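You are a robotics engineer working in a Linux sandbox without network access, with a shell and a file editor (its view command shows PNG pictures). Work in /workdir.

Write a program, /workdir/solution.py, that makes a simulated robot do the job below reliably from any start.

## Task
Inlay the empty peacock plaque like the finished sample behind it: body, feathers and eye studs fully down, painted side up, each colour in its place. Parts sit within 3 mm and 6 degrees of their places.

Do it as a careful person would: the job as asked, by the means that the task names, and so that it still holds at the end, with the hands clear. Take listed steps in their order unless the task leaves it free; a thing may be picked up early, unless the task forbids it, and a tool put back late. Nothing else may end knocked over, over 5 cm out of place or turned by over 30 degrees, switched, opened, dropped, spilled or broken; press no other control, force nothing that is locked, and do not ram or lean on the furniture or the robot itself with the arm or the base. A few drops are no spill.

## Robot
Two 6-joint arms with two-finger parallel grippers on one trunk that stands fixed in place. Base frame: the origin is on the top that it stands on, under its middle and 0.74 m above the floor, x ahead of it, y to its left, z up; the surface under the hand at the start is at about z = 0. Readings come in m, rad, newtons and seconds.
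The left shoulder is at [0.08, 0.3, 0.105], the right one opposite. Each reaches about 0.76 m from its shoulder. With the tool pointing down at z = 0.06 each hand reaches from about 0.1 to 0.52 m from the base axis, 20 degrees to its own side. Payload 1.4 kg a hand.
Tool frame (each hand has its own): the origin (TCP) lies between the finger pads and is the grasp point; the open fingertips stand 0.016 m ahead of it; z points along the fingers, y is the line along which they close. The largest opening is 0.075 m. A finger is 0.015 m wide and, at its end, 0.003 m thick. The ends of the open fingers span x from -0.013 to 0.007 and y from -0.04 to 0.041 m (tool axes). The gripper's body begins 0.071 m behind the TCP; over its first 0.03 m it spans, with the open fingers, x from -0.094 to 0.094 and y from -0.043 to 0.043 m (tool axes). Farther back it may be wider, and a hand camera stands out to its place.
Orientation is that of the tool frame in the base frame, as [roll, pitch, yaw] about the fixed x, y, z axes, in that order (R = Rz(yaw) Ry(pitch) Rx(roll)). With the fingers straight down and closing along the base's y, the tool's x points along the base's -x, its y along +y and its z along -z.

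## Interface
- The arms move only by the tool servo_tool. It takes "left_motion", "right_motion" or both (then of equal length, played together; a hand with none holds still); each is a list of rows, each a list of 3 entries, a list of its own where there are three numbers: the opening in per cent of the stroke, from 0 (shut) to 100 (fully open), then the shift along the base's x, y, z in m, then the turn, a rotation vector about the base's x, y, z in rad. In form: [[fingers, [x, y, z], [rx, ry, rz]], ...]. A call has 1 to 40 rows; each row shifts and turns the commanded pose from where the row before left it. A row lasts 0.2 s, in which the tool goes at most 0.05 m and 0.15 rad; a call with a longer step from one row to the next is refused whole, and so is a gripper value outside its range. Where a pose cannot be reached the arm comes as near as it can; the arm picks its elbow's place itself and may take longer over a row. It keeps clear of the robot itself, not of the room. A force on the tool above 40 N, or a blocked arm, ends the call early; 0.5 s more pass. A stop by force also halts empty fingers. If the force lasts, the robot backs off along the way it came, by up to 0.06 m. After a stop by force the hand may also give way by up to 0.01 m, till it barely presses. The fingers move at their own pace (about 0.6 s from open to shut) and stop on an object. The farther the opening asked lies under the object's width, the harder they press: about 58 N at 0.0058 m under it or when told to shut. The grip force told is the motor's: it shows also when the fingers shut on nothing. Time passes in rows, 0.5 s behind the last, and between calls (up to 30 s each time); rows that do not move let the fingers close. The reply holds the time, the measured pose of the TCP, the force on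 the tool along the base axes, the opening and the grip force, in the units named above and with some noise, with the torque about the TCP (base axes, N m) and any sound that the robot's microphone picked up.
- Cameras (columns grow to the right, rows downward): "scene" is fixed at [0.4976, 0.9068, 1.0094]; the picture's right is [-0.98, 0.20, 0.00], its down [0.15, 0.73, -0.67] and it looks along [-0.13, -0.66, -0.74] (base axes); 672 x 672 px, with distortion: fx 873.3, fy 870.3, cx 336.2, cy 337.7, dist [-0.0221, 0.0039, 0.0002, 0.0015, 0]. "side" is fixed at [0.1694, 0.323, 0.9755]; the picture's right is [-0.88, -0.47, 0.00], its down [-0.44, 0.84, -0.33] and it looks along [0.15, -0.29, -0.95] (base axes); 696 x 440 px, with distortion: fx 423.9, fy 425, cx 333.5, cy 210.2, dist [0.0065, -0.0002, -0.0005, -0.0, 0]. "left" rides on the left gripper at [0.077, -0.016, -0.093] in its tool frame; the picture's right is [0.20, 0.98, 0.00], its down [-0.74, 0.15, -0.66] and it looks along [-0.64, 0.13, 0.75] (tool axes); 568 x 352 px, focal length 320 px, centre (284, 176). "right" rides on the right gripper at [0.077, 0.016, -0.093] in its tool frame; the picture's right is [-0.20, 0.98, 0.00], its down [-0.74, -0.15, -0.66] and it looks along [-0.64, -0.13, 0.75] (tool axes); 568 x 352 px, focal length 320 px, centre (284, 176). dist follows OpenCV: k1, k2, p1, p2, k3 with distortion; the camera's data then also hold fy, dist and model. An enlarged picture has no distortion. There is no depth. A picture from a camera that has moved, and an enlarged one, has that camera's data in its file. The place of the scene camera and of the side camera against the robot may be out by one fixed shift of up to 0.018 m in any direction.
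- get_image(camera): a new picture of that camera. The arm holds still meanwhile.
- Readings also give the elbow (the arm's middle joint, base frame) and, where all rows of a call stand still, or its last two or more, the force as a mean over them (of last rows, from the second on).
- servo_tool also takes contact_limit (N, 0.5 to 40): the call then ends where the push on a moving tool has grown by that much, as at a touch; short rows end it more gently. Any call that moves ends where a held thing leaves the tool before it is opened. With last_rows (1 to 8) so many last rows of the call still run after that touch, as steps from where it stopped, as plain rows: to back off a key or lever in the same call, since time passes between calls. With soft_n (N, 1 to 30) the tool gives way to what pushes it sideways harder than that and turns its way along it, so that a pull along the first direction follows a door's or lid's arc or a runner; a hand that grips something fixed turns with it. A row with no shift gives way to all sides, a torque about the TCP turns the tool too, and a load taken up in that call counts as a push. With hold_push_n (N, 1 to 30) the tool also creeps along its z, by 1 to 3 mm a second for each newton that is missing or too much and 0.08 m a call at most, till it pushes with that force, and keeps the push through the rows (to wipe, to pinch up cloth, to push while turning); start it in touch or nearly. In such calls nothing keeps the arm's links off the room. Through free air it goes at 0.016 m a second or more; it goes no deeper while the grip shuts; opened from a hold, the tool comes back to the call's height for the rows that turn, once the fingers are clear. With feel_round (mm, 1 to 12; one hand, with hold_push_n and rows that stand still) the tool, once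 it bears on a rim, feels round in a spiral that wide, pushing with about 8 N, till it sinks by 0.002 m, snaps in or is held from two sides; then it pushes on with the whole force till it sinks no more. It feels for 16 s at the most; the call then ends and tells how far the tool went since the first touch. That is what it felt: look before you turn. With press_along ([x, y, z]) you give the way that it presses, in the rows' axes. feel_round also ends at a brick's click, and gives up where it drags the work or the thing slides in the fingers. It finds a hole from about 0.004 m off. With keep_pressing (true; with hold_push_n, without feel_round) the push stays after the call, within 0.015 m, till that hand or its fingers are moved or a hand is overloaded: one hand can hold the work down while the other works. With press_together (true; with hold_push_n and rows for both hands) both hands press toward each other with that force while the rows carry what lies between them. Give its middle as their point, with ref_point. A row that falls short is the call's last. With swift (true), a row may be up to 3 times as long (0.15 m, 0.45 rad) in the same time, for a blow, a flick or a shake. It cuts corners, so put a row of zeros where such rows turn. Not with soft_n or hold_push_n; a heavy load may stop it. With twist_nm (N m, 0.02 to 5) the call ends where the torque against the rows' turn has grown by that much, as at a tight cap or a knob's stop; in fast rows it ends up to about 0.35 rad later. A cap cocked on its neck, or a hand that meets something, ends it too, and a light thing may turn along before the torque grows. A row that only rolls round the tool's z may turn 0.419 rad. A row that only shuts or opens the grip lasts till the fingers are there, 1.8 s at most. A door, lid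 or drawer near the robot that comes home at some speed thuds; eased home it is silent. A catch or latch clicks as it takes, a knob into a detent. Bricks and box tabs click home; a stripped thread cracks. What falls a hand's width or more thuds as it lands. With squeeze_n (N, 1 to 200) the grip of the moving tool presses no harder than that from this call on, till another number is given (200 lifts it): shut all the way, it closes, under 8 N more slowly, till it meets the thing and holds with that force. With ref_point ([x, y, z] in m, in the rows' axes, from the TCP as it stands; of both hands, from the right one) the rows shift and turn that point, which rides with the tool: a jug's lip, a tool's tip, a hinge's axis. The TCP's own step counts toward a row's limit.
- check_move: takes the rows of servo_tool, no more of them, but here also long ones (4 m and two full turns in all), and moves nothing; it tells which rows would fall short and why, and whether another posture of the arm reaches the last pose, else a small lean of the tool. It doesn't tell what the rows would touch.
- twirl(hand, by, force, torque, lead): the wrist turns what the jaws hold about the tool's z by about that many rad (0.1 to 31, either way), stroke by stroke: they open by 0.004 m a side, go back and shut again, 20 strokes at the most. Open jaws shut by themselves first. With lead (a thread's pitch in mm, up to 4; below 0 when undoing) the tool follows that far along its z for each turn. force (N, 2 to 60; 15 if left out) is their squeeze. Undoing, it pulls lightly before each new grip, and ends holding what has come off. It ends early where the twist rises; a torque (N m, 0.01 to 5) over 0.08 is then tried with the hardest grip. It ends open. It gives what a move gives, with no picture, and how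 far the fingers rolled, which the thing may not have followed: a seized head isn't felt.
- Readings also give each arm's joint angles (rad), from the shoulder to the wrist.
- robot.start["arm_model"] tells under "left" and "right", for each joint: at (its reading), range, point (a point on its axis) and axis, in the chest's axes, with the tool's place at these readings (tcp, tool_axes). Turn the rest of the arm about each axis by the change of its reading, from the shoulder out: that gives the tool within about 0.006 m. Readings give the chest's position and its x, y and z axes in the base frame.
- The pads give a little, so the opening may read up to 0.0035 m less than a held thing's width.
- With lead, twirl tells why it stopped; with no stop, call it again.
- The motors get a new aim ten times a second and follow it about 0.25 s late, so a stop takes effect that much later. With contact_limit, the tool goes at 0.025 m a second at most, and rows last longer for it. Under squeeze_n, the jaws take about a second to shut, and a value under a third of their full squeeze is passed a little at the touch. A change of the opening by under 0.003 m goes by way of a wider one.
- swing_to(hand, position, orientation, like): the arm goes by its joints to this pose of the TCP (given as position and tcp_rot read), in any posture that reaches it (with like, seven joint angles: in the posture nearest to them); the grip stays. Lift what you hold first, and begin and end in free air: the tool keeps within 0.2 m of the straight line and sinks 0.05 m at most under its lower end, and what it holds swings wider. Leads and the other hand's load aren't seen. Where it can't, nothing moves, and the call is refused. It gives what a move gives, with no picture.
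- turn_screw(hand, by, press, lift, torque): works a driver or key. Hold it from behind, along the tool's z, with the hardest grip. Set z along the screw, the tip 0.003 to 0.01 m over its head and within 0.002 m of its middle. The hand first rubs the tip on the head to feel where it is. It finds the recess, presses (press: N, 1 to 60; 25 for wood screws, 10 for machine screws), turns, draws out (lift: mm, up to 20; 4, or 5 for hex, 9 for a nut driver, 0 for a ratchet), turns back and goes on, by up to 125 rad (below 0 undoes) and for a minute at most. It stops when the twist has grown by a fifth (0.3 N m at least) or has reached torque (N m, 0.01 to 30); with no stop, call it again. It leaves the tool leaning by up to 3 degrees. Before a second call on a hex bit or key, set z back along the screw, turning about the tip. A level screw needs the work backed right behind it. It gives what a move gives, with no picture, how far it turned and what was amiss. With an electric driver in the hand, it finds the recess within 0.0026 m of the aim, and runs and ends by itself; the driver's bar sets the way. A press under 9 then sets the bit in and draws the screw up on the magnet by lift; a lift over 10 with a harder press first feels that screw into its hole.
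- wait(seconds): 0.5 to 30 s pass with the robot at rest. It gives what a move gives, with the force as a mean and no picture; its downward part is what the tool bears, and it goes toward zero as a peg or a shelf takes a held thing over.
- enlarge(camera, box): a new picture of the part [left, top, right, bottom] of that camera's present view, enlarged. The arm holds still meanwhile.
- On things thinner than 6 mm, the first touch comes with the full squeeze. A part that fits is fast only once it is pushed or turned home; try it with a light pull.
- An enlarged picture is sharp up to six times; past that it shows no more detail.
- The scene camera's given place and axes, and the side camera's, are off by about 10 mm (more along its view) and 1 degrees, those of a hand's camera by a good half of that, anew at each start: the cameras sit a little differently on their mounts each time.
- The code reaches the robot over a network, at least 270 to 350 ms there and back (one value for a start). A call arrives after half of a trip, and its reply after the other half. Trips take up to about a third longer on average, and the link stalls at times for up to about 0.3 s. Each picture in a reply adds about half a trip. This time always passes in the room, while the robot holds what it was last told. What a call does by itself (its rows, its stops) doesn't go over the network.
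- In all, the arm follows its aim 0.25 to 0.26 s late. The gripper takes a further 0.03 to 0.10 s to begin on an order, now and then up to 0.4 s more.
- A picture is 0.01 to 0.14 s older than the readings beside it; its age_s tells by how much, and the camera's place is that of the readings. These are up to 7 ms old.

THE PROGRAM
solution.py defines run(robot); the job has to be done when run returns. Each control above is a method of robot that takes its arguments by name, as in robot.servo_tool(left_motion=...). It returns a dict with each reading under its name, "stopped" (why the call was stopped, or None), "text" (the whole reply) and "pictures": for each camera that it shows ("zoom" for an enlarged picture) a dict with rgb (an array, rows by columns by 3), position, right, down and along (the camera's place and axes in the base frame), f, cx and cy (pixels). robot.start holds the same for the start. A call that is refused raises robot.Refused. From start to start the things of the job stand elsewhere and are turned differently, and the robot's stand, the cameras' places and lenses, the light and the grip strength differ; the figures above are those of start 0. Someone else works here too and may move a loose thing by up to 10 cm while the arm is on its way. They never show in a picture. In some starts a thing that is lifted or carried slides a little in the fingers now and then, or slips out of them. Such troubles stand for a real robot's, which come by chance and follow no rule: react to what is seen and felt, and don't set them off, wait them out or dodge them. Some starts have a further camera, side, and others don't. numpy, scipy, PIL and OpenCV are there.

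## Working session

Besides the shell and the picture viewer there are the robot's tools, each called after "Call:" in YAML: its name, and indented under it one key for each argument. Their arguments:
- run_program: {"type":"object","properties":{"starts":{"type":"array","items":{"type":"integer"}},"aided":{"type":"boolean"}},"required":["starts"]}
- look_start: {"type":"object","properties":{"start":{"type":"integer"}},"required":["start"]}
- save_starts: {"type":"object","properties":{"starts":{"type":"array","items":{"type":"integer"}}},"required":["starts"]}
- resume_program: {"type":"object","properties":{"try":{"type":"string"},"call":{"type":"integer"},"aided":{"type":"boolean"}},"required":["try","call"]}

Start 0 reads:
t: 0.0
left_position: [0.3972, 0.2962, 0.1046]
left_tcp_rot: [-3.136, -0.012, 3.141]
left_contact_force: [-0.3, -0.1, 0.0]
left_moment: [-0.05, -0.01, -0.03]
left_finger_gap: 0.075
left_finger_force: 0.0
left_joint angles: [0.007, 0.438, 0.0, 1.372, 1.344, 1.566, 0.007]
left_elbow: [0.192, 0.299, 0.344]
right_position: [0.3969, -0.2966, 0.1219]
right_tcp_rot: [3.136, -0.024, -3.142]
right_contact_force: [-0.1, -0.7, 0.2]
right_moment: [-0.02, 0.0, -0.05]
right_finger_gap: 0.075
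right_finger_force: 0.1
right_joint angles: [0.007, 0.452, 0.0, 1.286, 1.428, 1.566, 0.007]
right_elbow: [0.1949, -0.2992, 0.343]
chest position: [-0.0001, 0.0, 0.1049]
chest axes: [[1.0, 0.0, 0.0], [0.0, 1.0, 0.0], [0.0, 0.0, 1.0]]
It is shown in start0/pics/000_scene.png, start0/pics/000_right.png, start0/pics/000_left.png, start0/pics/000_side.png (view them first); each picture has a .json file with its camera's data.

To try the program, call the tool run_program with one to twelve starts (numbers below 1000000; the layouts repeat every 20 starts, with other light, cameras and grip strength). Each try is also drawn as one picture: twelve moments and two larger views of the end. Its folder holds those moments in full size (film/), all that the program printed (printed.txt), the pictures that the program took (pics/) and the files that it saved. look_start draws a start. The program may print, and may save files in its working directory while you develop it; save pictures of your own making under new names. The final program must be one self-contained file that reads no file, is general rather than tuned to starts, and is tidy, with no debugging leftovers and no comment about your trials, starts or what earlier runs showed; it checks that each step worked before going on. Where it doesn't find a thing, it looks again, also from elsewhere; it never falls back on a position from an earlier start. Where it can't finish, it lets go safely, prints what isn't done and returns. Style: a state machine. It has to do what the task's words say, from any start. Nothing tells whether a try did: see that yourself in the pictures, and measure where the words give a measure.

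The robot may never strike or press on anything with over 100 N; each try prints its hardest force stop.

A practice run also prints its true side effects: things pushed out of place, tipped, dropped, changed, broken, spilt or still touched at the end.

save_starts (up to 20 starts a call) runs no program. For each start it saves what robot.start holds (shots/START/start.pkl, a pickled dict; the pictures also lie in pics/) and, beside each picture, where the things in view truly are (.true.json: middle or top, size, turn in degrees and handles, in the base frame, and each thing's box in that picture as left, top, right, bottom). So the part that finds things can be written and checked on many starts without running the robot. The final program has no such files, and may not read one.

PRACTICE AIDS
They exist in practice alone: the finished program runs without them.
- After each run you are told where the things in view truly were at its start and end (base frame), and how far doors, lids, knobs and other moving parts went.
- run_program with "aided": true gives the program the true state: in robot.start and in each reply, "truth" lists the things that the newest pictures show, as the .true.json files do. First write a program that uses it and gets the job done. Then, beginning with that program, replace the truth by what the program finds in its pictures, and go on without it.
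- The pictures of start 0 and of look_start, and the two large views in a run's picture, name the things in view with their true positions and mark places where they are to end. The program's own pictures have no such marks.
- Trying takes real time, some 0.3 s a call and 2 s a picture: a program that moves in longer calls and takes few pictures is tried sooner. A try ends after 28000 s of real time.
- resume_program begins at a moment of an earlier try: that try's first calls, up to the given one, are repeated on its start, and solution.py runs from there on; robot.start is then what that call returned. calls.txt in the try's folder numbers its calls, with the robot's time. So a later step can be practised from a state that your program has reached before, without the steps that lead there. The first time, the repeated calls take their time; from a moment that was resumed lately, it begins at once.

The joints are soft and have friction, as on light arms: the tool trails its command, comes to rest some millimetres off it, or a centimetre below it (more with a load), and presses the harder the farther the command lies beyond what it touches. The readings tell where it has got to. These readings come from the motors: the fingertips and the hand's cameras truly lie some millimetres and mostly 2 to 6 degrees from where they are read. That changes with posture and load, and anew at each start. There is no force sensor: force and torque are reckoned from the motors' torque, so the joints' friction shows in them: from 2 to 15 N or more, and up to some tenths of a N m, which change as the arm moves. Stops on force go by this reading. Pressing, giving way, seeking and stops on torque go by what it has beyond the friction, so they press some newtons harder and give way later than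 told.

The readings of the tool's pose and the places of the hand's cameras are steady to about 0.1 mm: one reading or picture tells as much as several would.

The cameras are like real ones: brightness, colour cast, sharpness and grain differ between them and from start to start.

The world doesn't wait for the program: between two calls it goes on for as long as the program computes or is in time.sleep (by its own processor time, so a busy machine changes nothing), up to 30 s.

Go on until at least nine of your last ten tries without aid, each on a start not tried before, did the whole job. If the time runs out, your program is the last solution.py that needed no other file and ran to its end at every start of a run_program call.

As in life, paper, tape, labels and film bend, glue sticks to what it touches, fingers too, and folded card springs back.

```bash
cd /workdir; ls -laR . | head -50; for f in start0/pics/*.json; do echo $f; cat $f; echo; done; nproc; python3 --version
```

```text
.:
total 16
drwxr-xr-x  4 agent agent 4096 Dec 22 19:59 .
drwxr-xr-x 22 root  root  4096 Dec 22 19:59 ..
drwxr-xr-x  2 agent agent 4096 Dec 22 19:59 pics
drwxr-xr-x  3 agent agent 4096 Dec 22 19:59 start0

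./pics:
total 8
drwxr-xr-x 2 agent agent 4096 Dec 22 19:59 .
drwxr-xr-x 4 agent agent 4096 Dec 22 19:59 ..

./start0:
total 12
drwxr-xr-x 3 agent agent 4096 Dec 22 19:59 .
drwxr-xr-x 4 agent agent 4096 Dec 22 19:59 ..
drwxr-xr-x 2 agent agent 4096 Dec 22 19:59 pics

./start0/pics:
total 1404
drwxr-xr-x 2 agent agent   4096 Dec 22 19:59 .
drwxr-xr-x 3 agent agent   4096 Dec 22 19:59 ..
-rw-r--r-- 1 agent agent    197 Jan  1  1970 000_left.json
-rw-r--r-- 1 agent agent 244690 Jan  1  1970 000_left.png
-rw-r--r-- 1 agent agent    200 Jan  1  1970 000_right.json
-rw-r--r-- 1 agent agent 234815 Jan  1  1970 000_right.png
-rw-r--r-- 1 agent agent    276 Jan  1  1970 000_scene.json
-rw-r--r-- 1 agent agent 521825 Jan  1  1970 000_scene.png
-rw-r--r-- 1 agent agent    274 Jan  1  1970 000_side.json
-rw-r--r-- 1 agent agent 404224 Jan  1  1970 000_side.png
start0/pics/000_left.json
{"position": [0.3207, 0.2807, 0.1987], "right": [-0.2039, 0.979, -0.0036], "down": [0.7465, 0.1578, 0.6464], "along": [0.6333, 0.1292, -0.763], "f": 320.1, "cx": 284.0, "cy": 176.0, "age_s": 0.045}
start0/pics/000_right.json
{"position": [0.3219, -0.2808, 0.2171], "right": [0.2018, 0.9794, -0.0003], "down": [0.7545, -0.1553, 0.6376], "along": [0.6245, -0.129, -0.7703], "f": 320.1, "cx": 284.0, "cy": 176.0, "age_s": 0.032}
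start0/pics/000_scene.json
{"position": [0.4976, 0.9068, 1.0094], "right": [-0.9806, 0.1961, 0.0], "down": [0.1459, 0.7294, -0.6684], "along": [-0.1311, -0.6554, -0.7438], "f": 873.3, "cx": 336.2, "cy": 337.7, "fy": 870.3, "dist": [-0.0221, 0.0039, 0.0002, 0.0015, 0], "model": "radial", "age_s": 0.029}
start0/pics/000_side.json
{"position": [0.1694, 0.323, 0.9755], "right": [-0.8834, -0.4686, 0.0], "down": [-0.443, 0.8351, -0.3263], "along": [0.1529, -0.2882, -0.9453], "f": 423.9, "cx": 333.5, "cy": 210.2, "fy": 425.0, "dist": [0.0065, -0.0002, -0.0005, -0.0, 0], "model": "radial", "age_s": 0.045}
2
Python 3.13.15
```

View /workdir/start0/pics/000_scene.png

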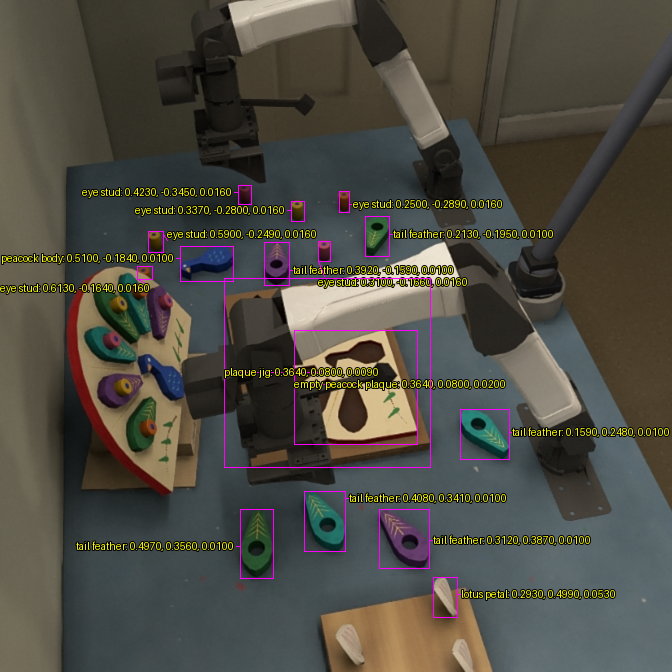

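View /workdir/start0/pics/000_right.png

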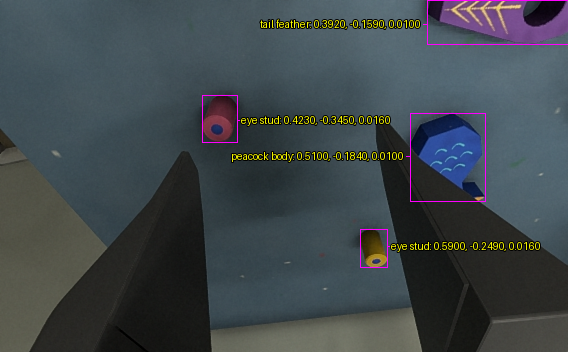

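View /workdir/start0/pics/000_left.png

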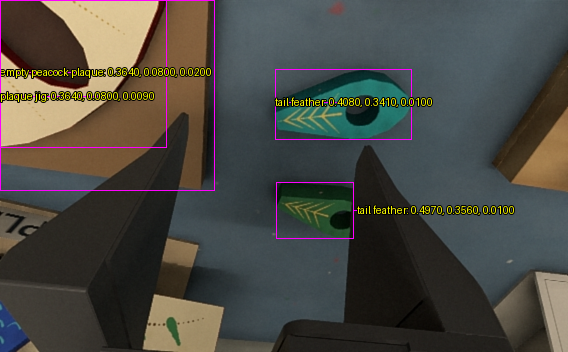

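View /workdir/start0/pics/000_side.png

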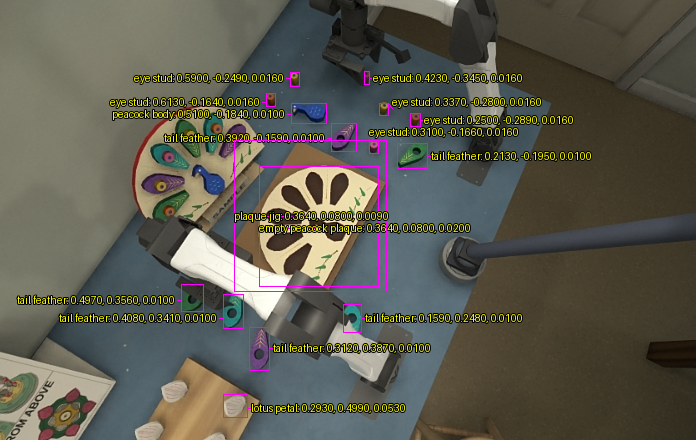

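Call:
save_starts:
  starts: [0,1,2,3,4,5,6,7,8,9,10,11,12,13,14,15,16,17,18,19]

```text
shots/0: start.pkl, pics/000_scene.true.json, pics/000_right.true.json, pics/000_left.true.json, pics/000_side.true.json
shots/1: start.pkl, pics/000_scene.true.json, pics/000_right.true.json, pics/000_left.true.json, pics/000_side.true.json
shots/2: start.pkl, pics/000_scene.true.json, pics/000_right.true.json, pics/000_left.true.json, pics/000_side.true.json
shots/3: start.pkl, pics/000_scene.true.json, pics/000_right.true.json, pics/000_left.true.json, pics/000_side.true.json
shots/4: start.pkl, pics/000_scene.true.json, pics/000_right.true.json, pics/000_left.true.json, pics/000_side.true.json
shots/5: start.pkl, pics/000_scene.true.json, pics/000_right.true.json, pics/000_left.true.json, pics/000_side.true.json
shots/6: start.pkl, pics/000_scene.true.json, pics/000_right.true.json, pics/000_left.true.json, pics/000_side.true.json
shots/7: start.pkl, pics/000_scene.true.json, pics/000_right.true.json, pics/000_left.true.json, pics/000_side.true.json
shots/8: start.pkl, pics/000_scene.true.json, pics/000_right.true.json, pics/000_left.true.json, pics/000_side.true.json
shots/9: start.pkl, pics/000_scene.true.json, pics/000_right.true.json, pics/000_left.true.json, pics/000_side.true.json
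shots/10: start.pkl, pics/000_scene.true.json, pics/000_right.true.json, pics/000_left.true.json, pics/000_side.true.json
shots/11: start.pkl, pics/000_scene.true.json, pics/000_right.true.json, pics/000_left.true.json, pics/000_side.true.json
shots/12: start.pkl, pics/000_scene.true.json, pics/000_right.true.json, pics/000_left.true.json, pics/000_side.true.json
shots/13: start.pkl, pics/000_scene.true.json, pics/000_right.true.json, pics/000_left.true.json, pics/000_side.true.json
shots/14: start.pkl, pics/000_scene.true.json, pics/000_right.true.json, pics/000_left.true.json, pics/000_side.true.json
shots/15: start.pkl, pics/000_scene.true.json, pics/000_right.true.json, pics/000_left.true.json, pics/000_side.true.json
shots/16: start.pkl, pics/000_scene.true.json, pics/000_right.true.json, pics/000_left.true.json, pics/000_side.true.json
shots/17: start.pkl, pics/000_scene.true.json, pics/000_right.true.json, pics/000_left.true.json, pics/000_side.true.json
shots/18: start.pkl, pics/000_scene.true.json, pics/000_right.true.json, pics/000_left.true.json, pics/000_side.true.json
shots/19: start.pkl, pics/000_scene.true.json, pics/000_right.true.json, pics/000_left.true.json, pics/000_side.true.json
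```

```bash
cd /workdir; ls -R shots/0; for f in shots/0/pics/*.true.json; do echo $f; cat $f; echo; done; python3 -c "
import pickle
d=pickle.load(open('shots/0/start.pkl','rb'))
for k,v in d.items():
    if k=='pictures':
        for c,p in v.items(): print(c,{a:(b if a!='rgb' else b.shape) for a,b in p.items()})
    else: print(k,repr(v))
"; pip list 2>/dev/null; free -g
```

```text
shots/0:
pics
start.pkl

shots/0/pics:
000_left.json
000_left.png
000_left.true.json
000_right.json
000_right.png
000_right.true.json
000_scene.json
000_scene.png
000_scene.true.json
000_side.json
000_side.png
000_side.true.json
shots/0/pics/000_left.true.json
{"time_s": 0.0, "things": [{"name": "peacock body", "centre": [0.51, -0.184, 0.01], "size": [0.044, 0.089, 0.02], "yaw": -79.0, "tilt": 0, "foot_top_z": [0.0, 0.02]}, {"name": "tail feather", "centre": [0.497, 0.356, 0.01], "size": [0.041, 0.087, 0.02], "yaw": -11.0, "tilt": 0, "foot_top_z": [0.0, 0.02], "box": [276, 182, 353, 238]}, {"name": "eye stud", "centre": [0.613, -0.164, 0.016], "size": [0.02, 0.02, 0.032], "yaw": -127.0, "tilt": 0, "foot_top_z": [0.0, 0.032]}, {"name": "tail feather", "centre": [0.392, -0.159, 0.01], "size": [0.041, 0.087, 0.02], "yaw": -10.0, "tilt": 0, "foot_top_z": [0.0, 0.02]}, {"name": "eye stud", "centre": [0.337, -0.28, 0.016], "size": [0.02, 0.02, 0.032], "yaw": -71.0, "tilt": 0, "foot_top_z": [0.0, 0.032]}, {"name": "tail feather", "centre": [0.159, 0.248, 0.01], "size": [0.041, 0.087, 0.02], "yaw": -153.0, "tilt": 0, "foot_top_z": [0.0, 0.02]}, {"name": "eye stud", "centre": [0.31, -0.166, 0.016], "size": [0.02, 0.02, 0.032], "yaw": -117.0, "tilt": 0, "foot_top_z": [0.0, 0.032]}, {"name": "tail feather", "centre": [0.213, -0.195, 0.01], "size": [0.041, 0.087, 0.02], "yaw": 154.0, "tilt": 0, "foot_top_z":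 [0.0, 0.02]}, {"name": "eye stud", "centre": [0.59, -0.249, 0.016], "size": [0.02, 0.02, 0.032], "yaw": -97.0, "tilt": 0, "foot_top_z": [0.0, 0.032]}, {"name": "tail feather", "centre": [0.408, 0.341, 0.01], "size": [0.041, 0.087, 0.02], "yaw": 17.0, "tilt": 0, "foot_top_z": [0.0, 0.02], "box": [275, 69, 411, 139]}, {"name": "eye stud", "centre": [0.25, -0.289, 0.016], "size": [0.02, 0.02, 0.032], "yaw": -54.0, "tilt": 0, "foot_top_z": [0.0, 0.032]}, {"name": "tail feather", "centre": [0.312, 0.387, 0.01], "size": [0.041, 0.087, 0.02], "yaw": 25.0, "tilt": 0, "foot_top_z": [0.0, 0.02]}, {"name": "eye stud", "centre": [0.423, -0.345, 0.016], "size": [0.02, 0.02, 0.032], "yaw": -126.0, "tilt": 0, "foot_top_z": [0.0, 0.032]}, {"name": "lotus petal", "centre": [0.293, 0.499, 0.053], "size": [0.046, 0.029, 0.091], "yaw": -90.0, "tilt": 3, "foot_top_z": [0.007, 0.1]}, {"name": "empty peacock plaque", "centre": [0.364, 0.08, 0.02], "size": [0.312, 0.22, 0.016], "yaw": -90.0, "tilt": 0, "foot_top_z": [0.012, 0.028], "box": [0, 0, 166, 147]}, {"name": "plaque jig", "centre": [0.364, 0.08, 0.009], "size": [0.345, 0.25, 0.018], "yaw": -90.0, "tilt": 0, "foot_top_z": [0.0, 0.018], "box": [0, 0, 214, 190]}]}
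shots/0/pics/000_right.true.json
{"time_s": 0.0, "things": [{"name": "peacock body", "centre": [0.51, -0.184, 0.01], "size": [0.044, 0.089, 0.02], "yaw": -79.0, "tilt": 0, "foot_top_z": [0.0, 0.02], "box": [410, 113, 485, 201]}, {"name": "tail feather", "centre": [0.497, 0.356, 0.01], "size": [0.041, 0.087, 0.02], "yaw": -11.0, "tilt": 0, "foot_top_z": [0.0, 0.02]}, {"name": "eye stud", "centre": [0.613, -0.164, 0.016], "size": [0.02, 0.02, 0.032], "yaw": -127.0, "tilt": 0, "foot_top_z": [0.0, 0.032]}, {"name": "tail feather", "centre": [0.392, -0.159, 0.01], "size": [0.041, 0.087, 0.02], "yaw": -10.0, "tilt": 0, "foot_top_z": [0.0, 0.02], "box": [427, 0, 568, 44]}, {"name": "eye stud", "centre": [0.337, -0.28, 0.016], "size": [0.02, 0.02, 0.032], "yaw": -71.0, "tilt": 0, "foot_top_z": [0.0, 0.032]}, {"name": "tail feather", "centre": [0.159, 0.248, 0.01], "size": [0.041, 0.087, 0.02], "yaw": -153.0, "tilt": 0, "foot_top_z": [0.0, 0.02]}, {"name": "eye stud", "centre": [0.31, -0.166, 0.016], "size": [0.02, 0.02, 0.032], "yaw": -117.0, "tilt": 0, "foot_top_z": [0.0, 0.032]}, {"name": "tail feather", "centre": [0.213, -0.195, 0.01], "size": [0.041, 0.087, 0.02], "yaw": 154.0, "tilt": 0, "foot_top_z": [0.0, 0.02]}, {"name": "eye stud", "centre": [0.59, -0.249, 0.016], "size": [0.02, 0.02, 0.032], "yaw": -97.0, "tilt": 0, "foot_top_z": [0.0, 0.032], "box": [360, 229, 387, 267]}, {"name": "tail feather", "centre": [0.408, 0.341, 0.01], "size": [0.041, 0.087, 0.02], "yaw": 17.0, "tilt": 0, "foot_top_z": [0.0, 0.02]}, {"name": "eye stud", "centre": [0.25, -0.289, 0.016], "size": [0.02, 0.02, 0.032], "yaw": -54.0, "tilt": 0, "foot_top_z": [0.0, 0.032]}, {"name": "tail feather", "centre": [0.312, 0.387, 0.01], "size": [0.041, 0.087, 0.02], "yaw": 25.0, "tilt": 0, "foot_top_z": [0.0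, 0.02]}, {"name": "eye stud", "centre": [0.423, -0.345, 0.016], "size": [0.02, 0.02, 0.032], "yaw": -126.0, "tilt": 0, "foot_top_z": [0.0, 0.032], "box": [202, 95, 237, 142]}, {"name": "lotus petal", "centre": [0.293, 0.499, 0.053], "size": [0.046, 0.029, 0.091], "yaw": -90.0, "tilt": 3, "foot_top_z": [0.007, 0.1]}, {"name": "empty peacock plaque", "centre": [0.364, 0.08, 0.02], "size": [0.312, 0.22, 0.016], "yaw": -90.0, "tilt": 0, "foot_top_z": [0.012, 0.028]}, {"name": "plaque jig", "centre": [0.364, 0.08, 0.009], "size": [0.345, 0.25, 0.018], "yaw": -90.0, "tilt": 0, "foot_top_z": [0.0, 0.018]}]}
shots/0/pics/000_scene.true.json
{"time_s": 0.0, "things": [{"name": "peacock body", "centre": [0.51, -0.184, 0.01], "size": [0.044, 0.089, 0.02], "yaw": -79.0, "tilt": 0, "foot_top_z": [0.0, 0.02], "box": [180, 246, 233, 281]}, {"name": "tail feather", "centre": [0.497, 0.356, 0.01], "size": [0.041, 0.087, 0.02], "yaw": -11.0, "tilt": 0, "foot_top_z": [0.0, 0.02], "box": [240, 509, 273, 578]}, {"name": "eye stud", "centre": [0.613, -0.164, 0.016], "size": [0.02, 0.02, 0.032], "yaw": -127.0, "tilt": 0, "foot_top_z": [0.0, 0.032], "box": [137, 266, 152, 279]}, {"name": "tail feather", "centre": [0.392, -0.159, 0.01], "size": [0.041, 0.087, 0.02], "yaw": -10.0, "tilt": 0, "foot_top_z": [0.0, 0.02], "box": [264, 242, 289, 285]}, {"name": "eye stud", "centre": [0.337, -0.28, 0.016], "size": [0.02, 0.02, 0.032], "yaw": -71.0, "tilt": 0, "foot_top_z": [0.0, 0.032], "box": [291, 201, 304, 221]}, {"name": "tail feather", "centre": [0.159, 0.248, 0.01], "size": [0.041, 0.087, 0.02], "yaw": -153.0, "tilt": 0, "foot_top_z": [0.0, 0.02], "box": [460, 409, 509, 459]}, {"name": "eye stud", "centre": [0.31, -0.166, 0.016], "size": [0.02, 0.02, 0.032], "yaw": -117.0, "tilt": 0, "foot_top_z":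 [0.0, 0.032], "box": [318, 241, 330, 261]}, {"name": "tail feather", "centre": [0.213, -0.195, 0.01], "size": [0.041, 0.087, 0.02], "yaw": 154.0, "tilt": 0, "foot_top_z": [0.0, 0.02], "box": [365, 216, 389, 256]}, {"name": "eye stud", "centre": [0.59, -0.249, 0.016], "size": [0.02, 0.02, 0.032], "yaw": -97.0, "tilt": 0, "foot_top_z": [0.0, 0.032], "box": [148, 231, 163, 252]}, {"name": "tail feather", "centre": [0.408, 0.341, 0.01], "size": [0.041, 0.087, 0.02], "yaw": 17.0, "tilt": 0, "foot_top_z": [0.0, 0.02], "box": [304, 491, 345, 551]}, {"name": "eye stud", "centre": [0.25, -0.289, 0.016], "size": [0.02, 0.02, 0.032], "yaw": -54.0, "tilt": 0, "foot_top_z": [0.0, 0.032], "box": [339, 191, 349, 212]}, {"name": "tail feather", "centre": [0.312, 0.387, 0.01], "size": [0.041, 0.087, 0.02], "yaw": 25.0, "tilt": 0, "foot_top_z": [0.0, 0.02], "box": [379, 509, 429, 568]}, {"name": "eye stud", "centre": [0.423, -0.345, 0.016], "size": [0.02, 0.02, 0.032], "yaw": -126.0, "tilt": 0, "foot_top_z": [0.0, 0.032], "box": [238, 185, 251, 204]}, {"name": "lotus petal", "centre": [0.293, 0.499, 0.053], "size": [0.046, 0.029, 0.091], "yaw": -90.0, "tilt": 3, "foot_top_z": [0.007, 0.1], "box": [433, 577, 457, 617]}, {"name": "empty peacock plaque", "centre": [0.364, 0.08, 0.02], "size": [0.312, 0.22, 0.016], "yaw": -90.0, "tilt": 0, "foot_top_z": [0.012, 0.028], "box": [294, 330, 417, 444]}, {"name": "plaque jig", "centre": [0.364, 0.08, 0.009], "size": [0.345, 0.25, 0.018], "yaw": -90.0, "tilt": 0, "foot_top_z": [0.0, 0.018], "box": [224, 278, 430, 467]}]}
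shots/0/pics/000_side.true.json
{"time_s": 0.0, "things": [{"name": "peacock body", "centre": [0.51, -0.184, 0.01], "size": [0.044, 0.089, 0.02], "yaw": -79.0, "tilt": 0, "foot_top_z": [0.0, 0.02], "box": [291, 103, 326, 123]}, {"name": "tail feather", "centre": [0.497, 0.356, 0.01], "size": [0.041, 0.087, 0.02], "yaw": -11.0, "tilt": 0, "foot_top_z": [0.0, 0.02], "box": [181, 284, 203, 311]}, {"name": "eye stud", "centre": [0.613, -0.164, 0.016], "size": [0.02, 0.02, 0.032], "yaw": -127.0, "tilt": 0, "foot_top_z": [0.0, 0.032], "box": [266, 93, 275, 106]}, {"name": "tail feather", "centre": [0.392, -0.159, 0.01], "size": [0.041, 0.087, 0.02], "yaw": -10.0, "tilt": 0, "foot_top_z": [0.0, 0.02], "box": [331, 123, 356, 151]}, {"name": "eye stud", "centre": [0.337, -0.28, 0.016], "size": [0.02, 0.02, 0.032], "yaw": -71.0, "tilt": 0, "foot_top_z": [0.0, 0.032], "box": [379, 103, 388, 115]}, {"name": "tail feather", "centre": [0.159, 0.248, 0.01], "size": [0.041, 0.087, 0.02], "yaw": -153.0, "tilt": 0, "foot_top_z": [0.0, 0.02], "box": [343, 304, 361, 332]}, {"name": "eye stud", "centre": [0.31, -0.166, 0.016], "size": [0.02, 0.02, 0.032], "yaw": -117.0, "tilt": 0, "foot_top_z": [0.0, 0.032], "box": [369, 141, 378, 153]}, {"name": "tail feather", "centre": [0.213, -0.195, 0.01], "size": [0.041, 0.087, 0.02], "yaw": 154.0, "tilt": 0, "foot_top_z": [0.0, 0.02], "box": [397, 143, 427, 168]}, {"name": "eye stud", "centre": [0.59, -0.249, 0.016], "size": [0.02, 0.02, 0.032], "yaw": -97.0, "tilt": 0, "foot_top_z": [0.0, 0.032], "box": [290, 72, 299, 86]}, {"name": "tail feather", "centre": [0.408, 0.341, 0.01], "size": [0.041, 0.087, 0.02], "yaw": 17.0, "tilt": 0, "foot_top_z": [0.0, 0.02], "box": [223, 294, 243, 328]}, {"name": "eye stud", "centre": [0.25, -0.289, 0.016], "size":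 [0.02, 0.02, 0.032], "yaw": -54.0, "tilt": 0, "foot_top_z": [0.0, 0.032], "box": [410, 113, 420, 126]}, {"name": "tail feather", "centre": [0.312, 0.387, 0.01], "size": [0.041, 0.087, 0.02], "yaw": 25.0, "tilt": 0, "foot_top_z": [0.0, 0.02], "box": [249, 327, 269, 370]}, {"name": "eye stud", "centre": [0.423, -0.345, 0.016], "size": [0.02, 0.02, 0.032], "yaw": -126.0, "tilt": 0, "foot_top_z": [0.0, 0.032], "box": [364, 71, 369, 84]}, {"name": "lotus petal", "centre": [0.293, 0.499, 0.053], "size": [0.046, 0.029, 0.091], "yaw": -90.0, "tilt": 3, "foot_top_z": [0.007, 0.1], "box": [223, 394, 247, 417]}, {"name": "empty peacock plaque", "centre": [0.364, 0.08, 0.02], "size": [0.312, 0.22, 0.016], "yaw": -90.0, "tilt": 0, "foot_top_z": [0.012, 0.028], "box": [259, 166, 378, 286]}, {"name": "plaque jig", "centre": [0.364, 0.08, 0.009], "size": [0.345, 0.25, 0.018], "yaw": -90.0, "tilt": 0, "foot_top_z": [0.0, 0.018], "box": [234, 140, 386, 291]}]}
stopped None
text 't: 0.0\nleft_position: [0.3972, 0.2962, 0.1046]\nleft_tcp_rot: [-3.136, -0.012, 3.141]\nleft_contact_force: [-0.3, -0.1, 0.0]\nleft_moment: [-0.05, -0.01, -0.03]\nleft_finger_gap: 0.075\nleft_finger_force: 0.0\nleft_joint angles: [0.007, 0.438, 0.0, 1.372, 1.344, 1.566, 0.007]\nleft_elbow: [0.192, 0.299, 0.344]\nright_position: [0.3969, -0.2966, 0.1219]\nright_tcp_rot: [3.136, -0.024, -3.142]\nright_contact_force: [-0.1, -0.7, 0.2]\nright_moment: [-0.02, 0.0, -0.05]\nright_finger_gap: 0.075\nright_finger_force: 0.1\nright_joint angles: [0.007, 0.452, 0.0, 1.286, 1.428, 1.566, 0.007]\nright_elbow: [0.1949, -0.2992, 0.343]\nchest position: [-0.0001, 0.0, 0.1049]\nchest axes: [[1.0, 0.0, 0.0], [0.0, 1.0, 0.0], [0.0, 0.0, 1.0]]'
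t 0.0
left_position [0.3972, 0.2962, 0.1046]
left_tcp_rot [-3.136, -0.012, 3.141]
left_contact_force [-0.3, -0.1, 0.0]
left_moment [-0.05, -0.01, -0.03]
left_finger_gap 0.075
left_finger_force 0.0
left_joint angles [0.007, 0.438, 0.0, 1.372, 1.344, 1.566, 0.007]
left_elbow [0.192, 0.299, 0.344]
right_position [0.3969, -0.2966, 0.1219]
right_tcp_rot [3.136, -0.024, -3.142]
right_contact_force [-0.1, -0.7, 0.2]
right_moment [-0.02, 0.0, -0.05]
right_finger_gap 0.075
right_finger_force 0.1
right_joint angles [0.007, 0.452, 0.0, 1.286, 1.428, 1.566, 0.007]
right_elbow [0.1949, -0.2992, 0.343]
chest position [-0.0001, 0.0, 0.1049]
chest axes [[1.0, 0.0, 0.0], [0.0, 1.0, 0.0], [0.0, 0.0, 1.0]]
scene {'position': array([0.4976, 0.9068, 1.0094]), 'right': array([-0.9806,  0.1961,  0.    ]), 'down': array([ 0.1459,  0.7294, -0.6684]), 'along': array([-0.1311, -0.6554, -0.7438]), 'f': 873.3, 'cx': 336.2, 'cy': 337.7, 'fy': 870.3, 'dist': array([-0.0221,  0.0039,  0.0002,  0.0015,  0.    ]), 'model': 'radial', 'age_s': 0.029, 'rgb': (672, 672, 3)}
right {'position': array([ 0.3219, -0.2808,  0.2171]), 'right': array([ 2.018e-01,  9.794e-01, -3.000e-04]), 'down': array([ 0.7545, -0.1553,  0.6376]), 'along': array([ 0.6245, -0.129 , -0.7703]), 'f': 320.1, 'cx': 284.0, 'cy': 176.0, 'age_s': 0.032, 'rgb': (352, 568, 3)}
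left {'position': array([0.3207, 0.2807, 0.1987]), 'right': array([-0.2039,  0.979 , -0.0036]), 'down': array([0.7465, 0.1578, 0.6464]), 'along': array([ 0.6333,  0.1292, -0.763 ]), 'f': 320.1, 'cx': 284.0, 'cy': 176.0, 'age_s': 0.045, 'rgb': (352, 568, 3)}
side {'position': array([0.1694, 0.323 , 0.9755]), 'right': array([-0.8834, -0.4686,  0.    ]), 'down': array([-0.443 ,  0.8351, -0.3263]), 'along': array([ 0.1529, -0.2882, -0.9453]), 'f': 423.9, 'cx': 333.5, 'cy': 210.2, 'fy': 425.0, 'dist': array([ 0.0065, -0.0002, -0.0005, -0.    ,  0.    ]), 'model': 'radial', 'age_s': 0.045, 'rgb': (440, 696, 3)}
arm_model {'left': {'at': [0.00733, 0.43843, 0.0, 1.372, 1.3439, 1.56486, 0.00733], 'range': [[-2.58309, 3.01942], [-1.53589, 2.05949], [0.0, 0.0], [0.03491, 3.05433], [-1.53589, 1.53589], [0.03491, 3.10669], [-2.05949, 2.05949]], 'point': [[0.06, 0.3, -0.0409], [0.08, 0.2998, 0.0], [0.08, 0.2998, 0.0], [0.1921, 0.299, 0.2391], [0.4443, 0.2971, 0.2392], [0.4829, 0.2969, 0.1647], [0.4429, 0.297, 0.1299]], 'axis': [[0.0, 0.0, -1.0], [0.0074, 1.0, 0.0], [0.0, 0.0, 0.0], [0.0074, 1.0, 0.0], [0.0074, 1.0, 0.0], [0.9999, -0.0074, -0.0127], [0.0127, 0.0059, 0.9999]], 'slides': [False, False, False, False, False, False, False], 'tcp': [0.3973, 0.2962, -0.0005], 'tool_axes': [[-0.9999, 0.0001, 0.0127], [0.0, 1.0, -0.0059], [-0.0127, -0.0059, -0.9999]]}, 'right': {'at': [0.00663, 0.45152, 0.0, 1.28631, 1.42838, 1.56591, 0.00681], 'range': [[-2.58309, 3.01942], [-1.53589, 2.05949], [0.0, 0.0], [0.03491, 3.05433], [-1.53589, 1.53589], [0.03491, 3.10669], [-2.05949, 2.05949]], 'point': [[0.06, -0.3, -0.0409], [0.08, -0.2998, 0.0], [0.08, -0.2998, 0.0], [0.1952, -0.2991, 0.2376], [0.4467, -0.2974, 0.256], [0.4844, -0.2972, 0.1811], [0.444, -0.2973, 0.1468]], 'axis': [[0.0, 0.0, 1.0],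 [-0.0067, 1.0, 0.0], [0.0, 0.0, 0.0], [-0.0067, 1.0, 0.0], [-0.0067, 1.0, 0.0], [-0.9997, -0.0067, 0.0246], [-0.0246, 0.0048, -0.9997]], 'slides': [False, False, False, False, False, False, False], 'tcp': [0.3968, -0.2966, 0.0169], 'tool_axes': [[-0.9997, 0.0001, 0.0246], [0.0002, 1.0, 0.0047], [-0.0246, 0.0048, -0.9997]]}}
               total        used        free      shared  buff/cache   available
Mem:               3           0           3           0           0           3
Swap:              0           0           0
```

```bash
cd /workdir; mkdir -p viz; cat > tools_m.py <<'E'
import pickle, json, numpy as np, cv2
def load(s): return pickle.load(open(f'/workdir/shots/{s}/start.pkl','rb'))
def truth(s): return json.load(open(f'/workdir/shots/{s}/pics/000_scene.true.json'))['things']
def save(name,rgb): cv2.imwrite('/workdir/viz/'+name, rgb[...,::-1])
def montage(ims,cols,size=None):
    if size: ims=[cv2.resize(i,size,interpolation=cv2.INTER_AREA) for i in ims]
    h=max(i.shape[0] for i in ims); w=max(i.shape[1] for i in ims)
    rows=(len(ims)+cols-1)//cols
    out=np.zeros((rows*h,cols*w,3),np.uint8)
    for k,i in enumerate(ims):
        out[k//cols*h:k//cols*h+i.shape[0],k%cols*w:k%cols*w+i.shape[1]]=i
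    return out
E
python3 -c "
from tools_m import *
for g in range(0,20,6):
    ims=[]
    for s in range(g,min(20,g+6)):
        d=load(s); im=d['pictures']['scene']['rgb'].copy()
        cv2.putText(im,str(s),(10,30),0,1,(255,255,0),2); ims.append(im)
    save(f'scenes{g}.png',montage(ims,3))
for s in range(20):
    d=load(s); print(s,list(d['pictures']),{c:(p['rgb'].shape,p['f']) for c,p in d['pictures'].items()}, d['pictures']['scene']['position'], d['left_position'],d['right_position'],d['chest position'])
"; python3 -c "import scipy,cv2,numpy;print(scipy.__version__,cv2.__version__,numpy.__version__)"
```

```text
0 ['scene', 'right', 'left', 'side'] {'scene': ((672, 672, 3), 873.3), 'right': ((352, 568, 3), 320.1), 'left': ((352, 568, 3), 320.1), 'side': ((440, 696, 3), 423.9)} [0.4976 0.9068 1.0094] [0.3972, 0.2962, 0.1046] [0.3969, -0.2966, 0.1219] [-0.0001, 0.0, 0.1049]
1 ['scene', 'right', 'left', 'side'] {'scene': ((672, 672, 3), 873.3), 'right': ((352, 568, 3), 320.1), 'left': ((352, 568, 3), 320.1), 'side': ((440, 696, 3), 605.4)} [-0.1611 -0.4291  1.1847] [0.3967, 0.2966, 0.1195] [0.3936, -0.2966, 0.1246] [-0.0002, -0.0, 0.1049]
2 ['scene', 'right', 'left', 'side'] {'scene': ((672, 672, 3), 608.5), 'right': ((352, 568, 3), 320.1), 'left': ((352, 568, 3), 320.1), 'side': ((440, 696, 3), 606.5)} [-0.133   0.5278  0.6633] [0.398, 0.2965, 0.1187] [0.3952, -0.2973, 0.1228] [0.0001, 0.0001, 0.105]
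3 ['scene', 'right', 'left', 'side'] {'scene': ((672, 672, 3), 873.3), 'right': ((352, 568, 3), 320.1), 'left': ((352, 568, 3), 320.1), 'side': ((440, 696, 3), 510.3)} [-0.519  -0.9729  1.0065] [0.3939, 0.2968, 0.1174] [0.3976, -0.2965, 0.1221] [0.0001, -0.0001, 0.1051]
4 ['scene', 'right', 'left', 'side'] {'scene': ((672, 672, 3), 620.9), 'right': ((352, 568, 3), 320.1), 'left': ((352, 568, 3), 320.1), 'side': ((440, 696, 3), 606.5)} [0.1801 0.6326 0.8951] [0.3977, 0.2967, 0.1136] [0.3971, -0.2963, 0.1221] [0.0001, 0.0001, 0.1051]
5 ['scene', 'right', 'left', 'side'] {'scene': ((672, 672, 3), 856.4), 'right': ((352, 568, 3), 320.1), 'left': ((352, 568, 3), 320.1), 'side': ((440, 696, 3), 493.3)} [0.0311 0.8125 1.1155] [0.3973, 0.2967, 0.1152] [0.3979, -0.2965, 0.1214] [-0.0001, 0.0001, 0.105]
6 ['scene', 'right', 'left', 'side'] {'scene': ((672, 672, 3), 653.1), 'right': ((352, 568, 3), 320.1), 'left': ((352, 568, 3), 320.1), 'side': ((440, 696, 3), 606.5)} [-0.0188  0.451   0.7936] [0.3961, 0.297, 0.1171] [0.3968, -0.2967, 0.1221] [0.0001, 0.0001, 0.1049]
7 ['scene', 'right', 'left', 'side'] {'scene': ((672, 672, 3), 873.3), 'right': ((352, 568, 3), 320.1), 'left': ((352, 568, 3), 320.1), 'side': ((440, 696, 3), 508.0)} [-0.2576  0.731   0.9445] [0.3971, 0.2965, 0.117] [0.3972, -0.2965, 0.1218] [-0.0, 0.0002, 0.1048]
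8 ['scene', 'right', 'left', 'side'] {'scene': ((672, 672, 3), 649.1), 'right': ((352, 568, 3), 320.1), 'left': ((352, 568, 3), 320.1), 'side': ((440, 696, 3), 606.5)} [0.1613 0.5277 0.8751] [0.3978, 0.2965, 0.1121] [0.3967, -0.2965, 0.122] [-0.0001, -0.0, 0.1048]
9 ['scene', 'right', 'left', 'side'] {'scene': ((672, 672, 3), 627.9), 'right': ((352, 568, 3), 320.1), 'left': ((352, 568, 3), 320.1), 'side': ((440, 696, 3), 606.5)} [0.0037 0.5804 0.8395] [0.3986, 0.2966, 0.1153] [0.3986, -0.2969, 0.1213] [0.0001, -0.0002, 0.1051]
10 ['scene', 'right', 'left', 'side'] {'scene': ((672, 672, 3), 679.6), 'right': ((352, 568, 3), 320.1), 'left': ((352, 568, 3), 320.1), 'side': ((440, 696, 3), 445.9)} [ 0.0382 -0.6083  0.7939] [0.3966, 0.2962, 0.1164] [0.3964, -0.2964, 0.122] [-0.0003, 0.0, 0.105]
11 ['scene', 'right', 'left', 'side'] {'scene': ((672, 672, 3), 873.3), 'right': ((352, 568, 3), 320.1), 'left': ((352, 568, 3), 320.1), 'side': ((440, 696, 3), 579.3)} [-0.2939  0.6286  1.0206] [0.3949, 0.2972, 0.1198] [0.3963, -0.2968, 0.1217] [0.0001, 0.0002, 0.105]
12 ['scene', 'right', 'left', 'side'] {'scene': ((672, 672, 3), 873.3), 'right': ((352, 568, 3), 320.1), 'left': ((352, 568, 3), 320.1), 'side': ((440, 696, 3), 590.3)} [-0.1425 -0.8276  0.8955] [0.3974, 0.2964, 0.1173] [0.3969, -0.2968, 0.1223] [0.0001, -0.0, 0.105]
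13 ['scene', 'right', 'left', 'side'] {'scene': ((672, 672, 3), 326.7), 'right': ((352, 568, 3), 320.1), 'left': ((352, 568, 3), 320.1), 'side': ((440, 696, 3), 465.0)} [-0.0603  0.0156  0.6192] [0.3939, 0.2973, 0.119] [0.3987, -0.297, 0.1216] [-0.0001, 0.0002, 0.105]
14 ['scene', 'right', 'left', 'side'] {'scene': ((672, 672, 3), 873.3), 'right': ((352, 568, 3), 320.1), 'left': ((352, 568, 3), 320.1), 'side': ((440, 696, 3), 606.5)} [-0.1842 -0.7128  1.0865] [0.3976, 0.2967, 0.119] [0.3972, -0.2961, 0.1222] [0.0003, 0.0001, 0.1052]
15 ['scene', 'right', 'left', 'side'] {'scene': ((672, 672, 3), 817.7), 'right': ((352, 568, 3), 320.1), 'left': ((352, 568, 3), 320.1), 'side': ((440, 696, 3), 444.1)} [-0.3717  0.626   0.8968] [0.3966, 0.2969, 0.1176] [0.3972, -0.2969, 0.1221] [0.0001, -0.0, 0.1052]
16 ['scene', 'right', 'left', 'side'] {'scene': ((672, 672, 3), 873.3), 'right': ((352, 568, 3), 320.1), 'left': ((352, 568, 3), 320.1), 'side': ((440, 696, 3), 532.0)} [-0.2323 -0.7328  0.9004] [0.3986, 0.2969, 0.1159] [0.3961, -0.2967, 0.1228] [0.0001, 0.0001, 0.1051]
17 ['scene', 'right', 'left', 'side'] {'scene': ((672, 672, 3), 557.9), 'right': ((352, 568, 3), 320.1), 'left': ((352, 568, 3), 320.1), 'side': ((440, 696, 3), 606.5)} [-0.1159  0.5083  0.7165] [0.3965, 0.2964, 0.117] [0.3968, -0.2964, 0.1221] [0.0001, 0.0002, 0.1051]
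18 ['scene', 'right', 'left', 'side'] {'scene': ((672, 672, 3), 873.3), 'right': ((352, 568, 3), 320.1), 'left': ((352, 568, 3), 320.1), 'side': ((440, 696, 3), 525.5)} [-0.0661 -0.9369  1.4687] [0.3966, 0.2965, 0.117] [0.3967, -0.2969, 0.1222] [-0.0002, 0.0002, 0.1052]
19 ['scene', 'right', 'left', 'side'] {'scene': ((672, 672, 3), 630.7), 'right': ((352, 568, 3), 320.1), 'left': ((352, 568, 3), 320.1), 'side': ((440, 696, 3), 600.1)} [0.4403 0.7177 0.8596] [0.3963, 0.2968, 0.117] [0.3969, -0.2972, 0.1218] [-0.0, -0.0, 0.1049]
1.16.1 4.12.0 2.3.5
```

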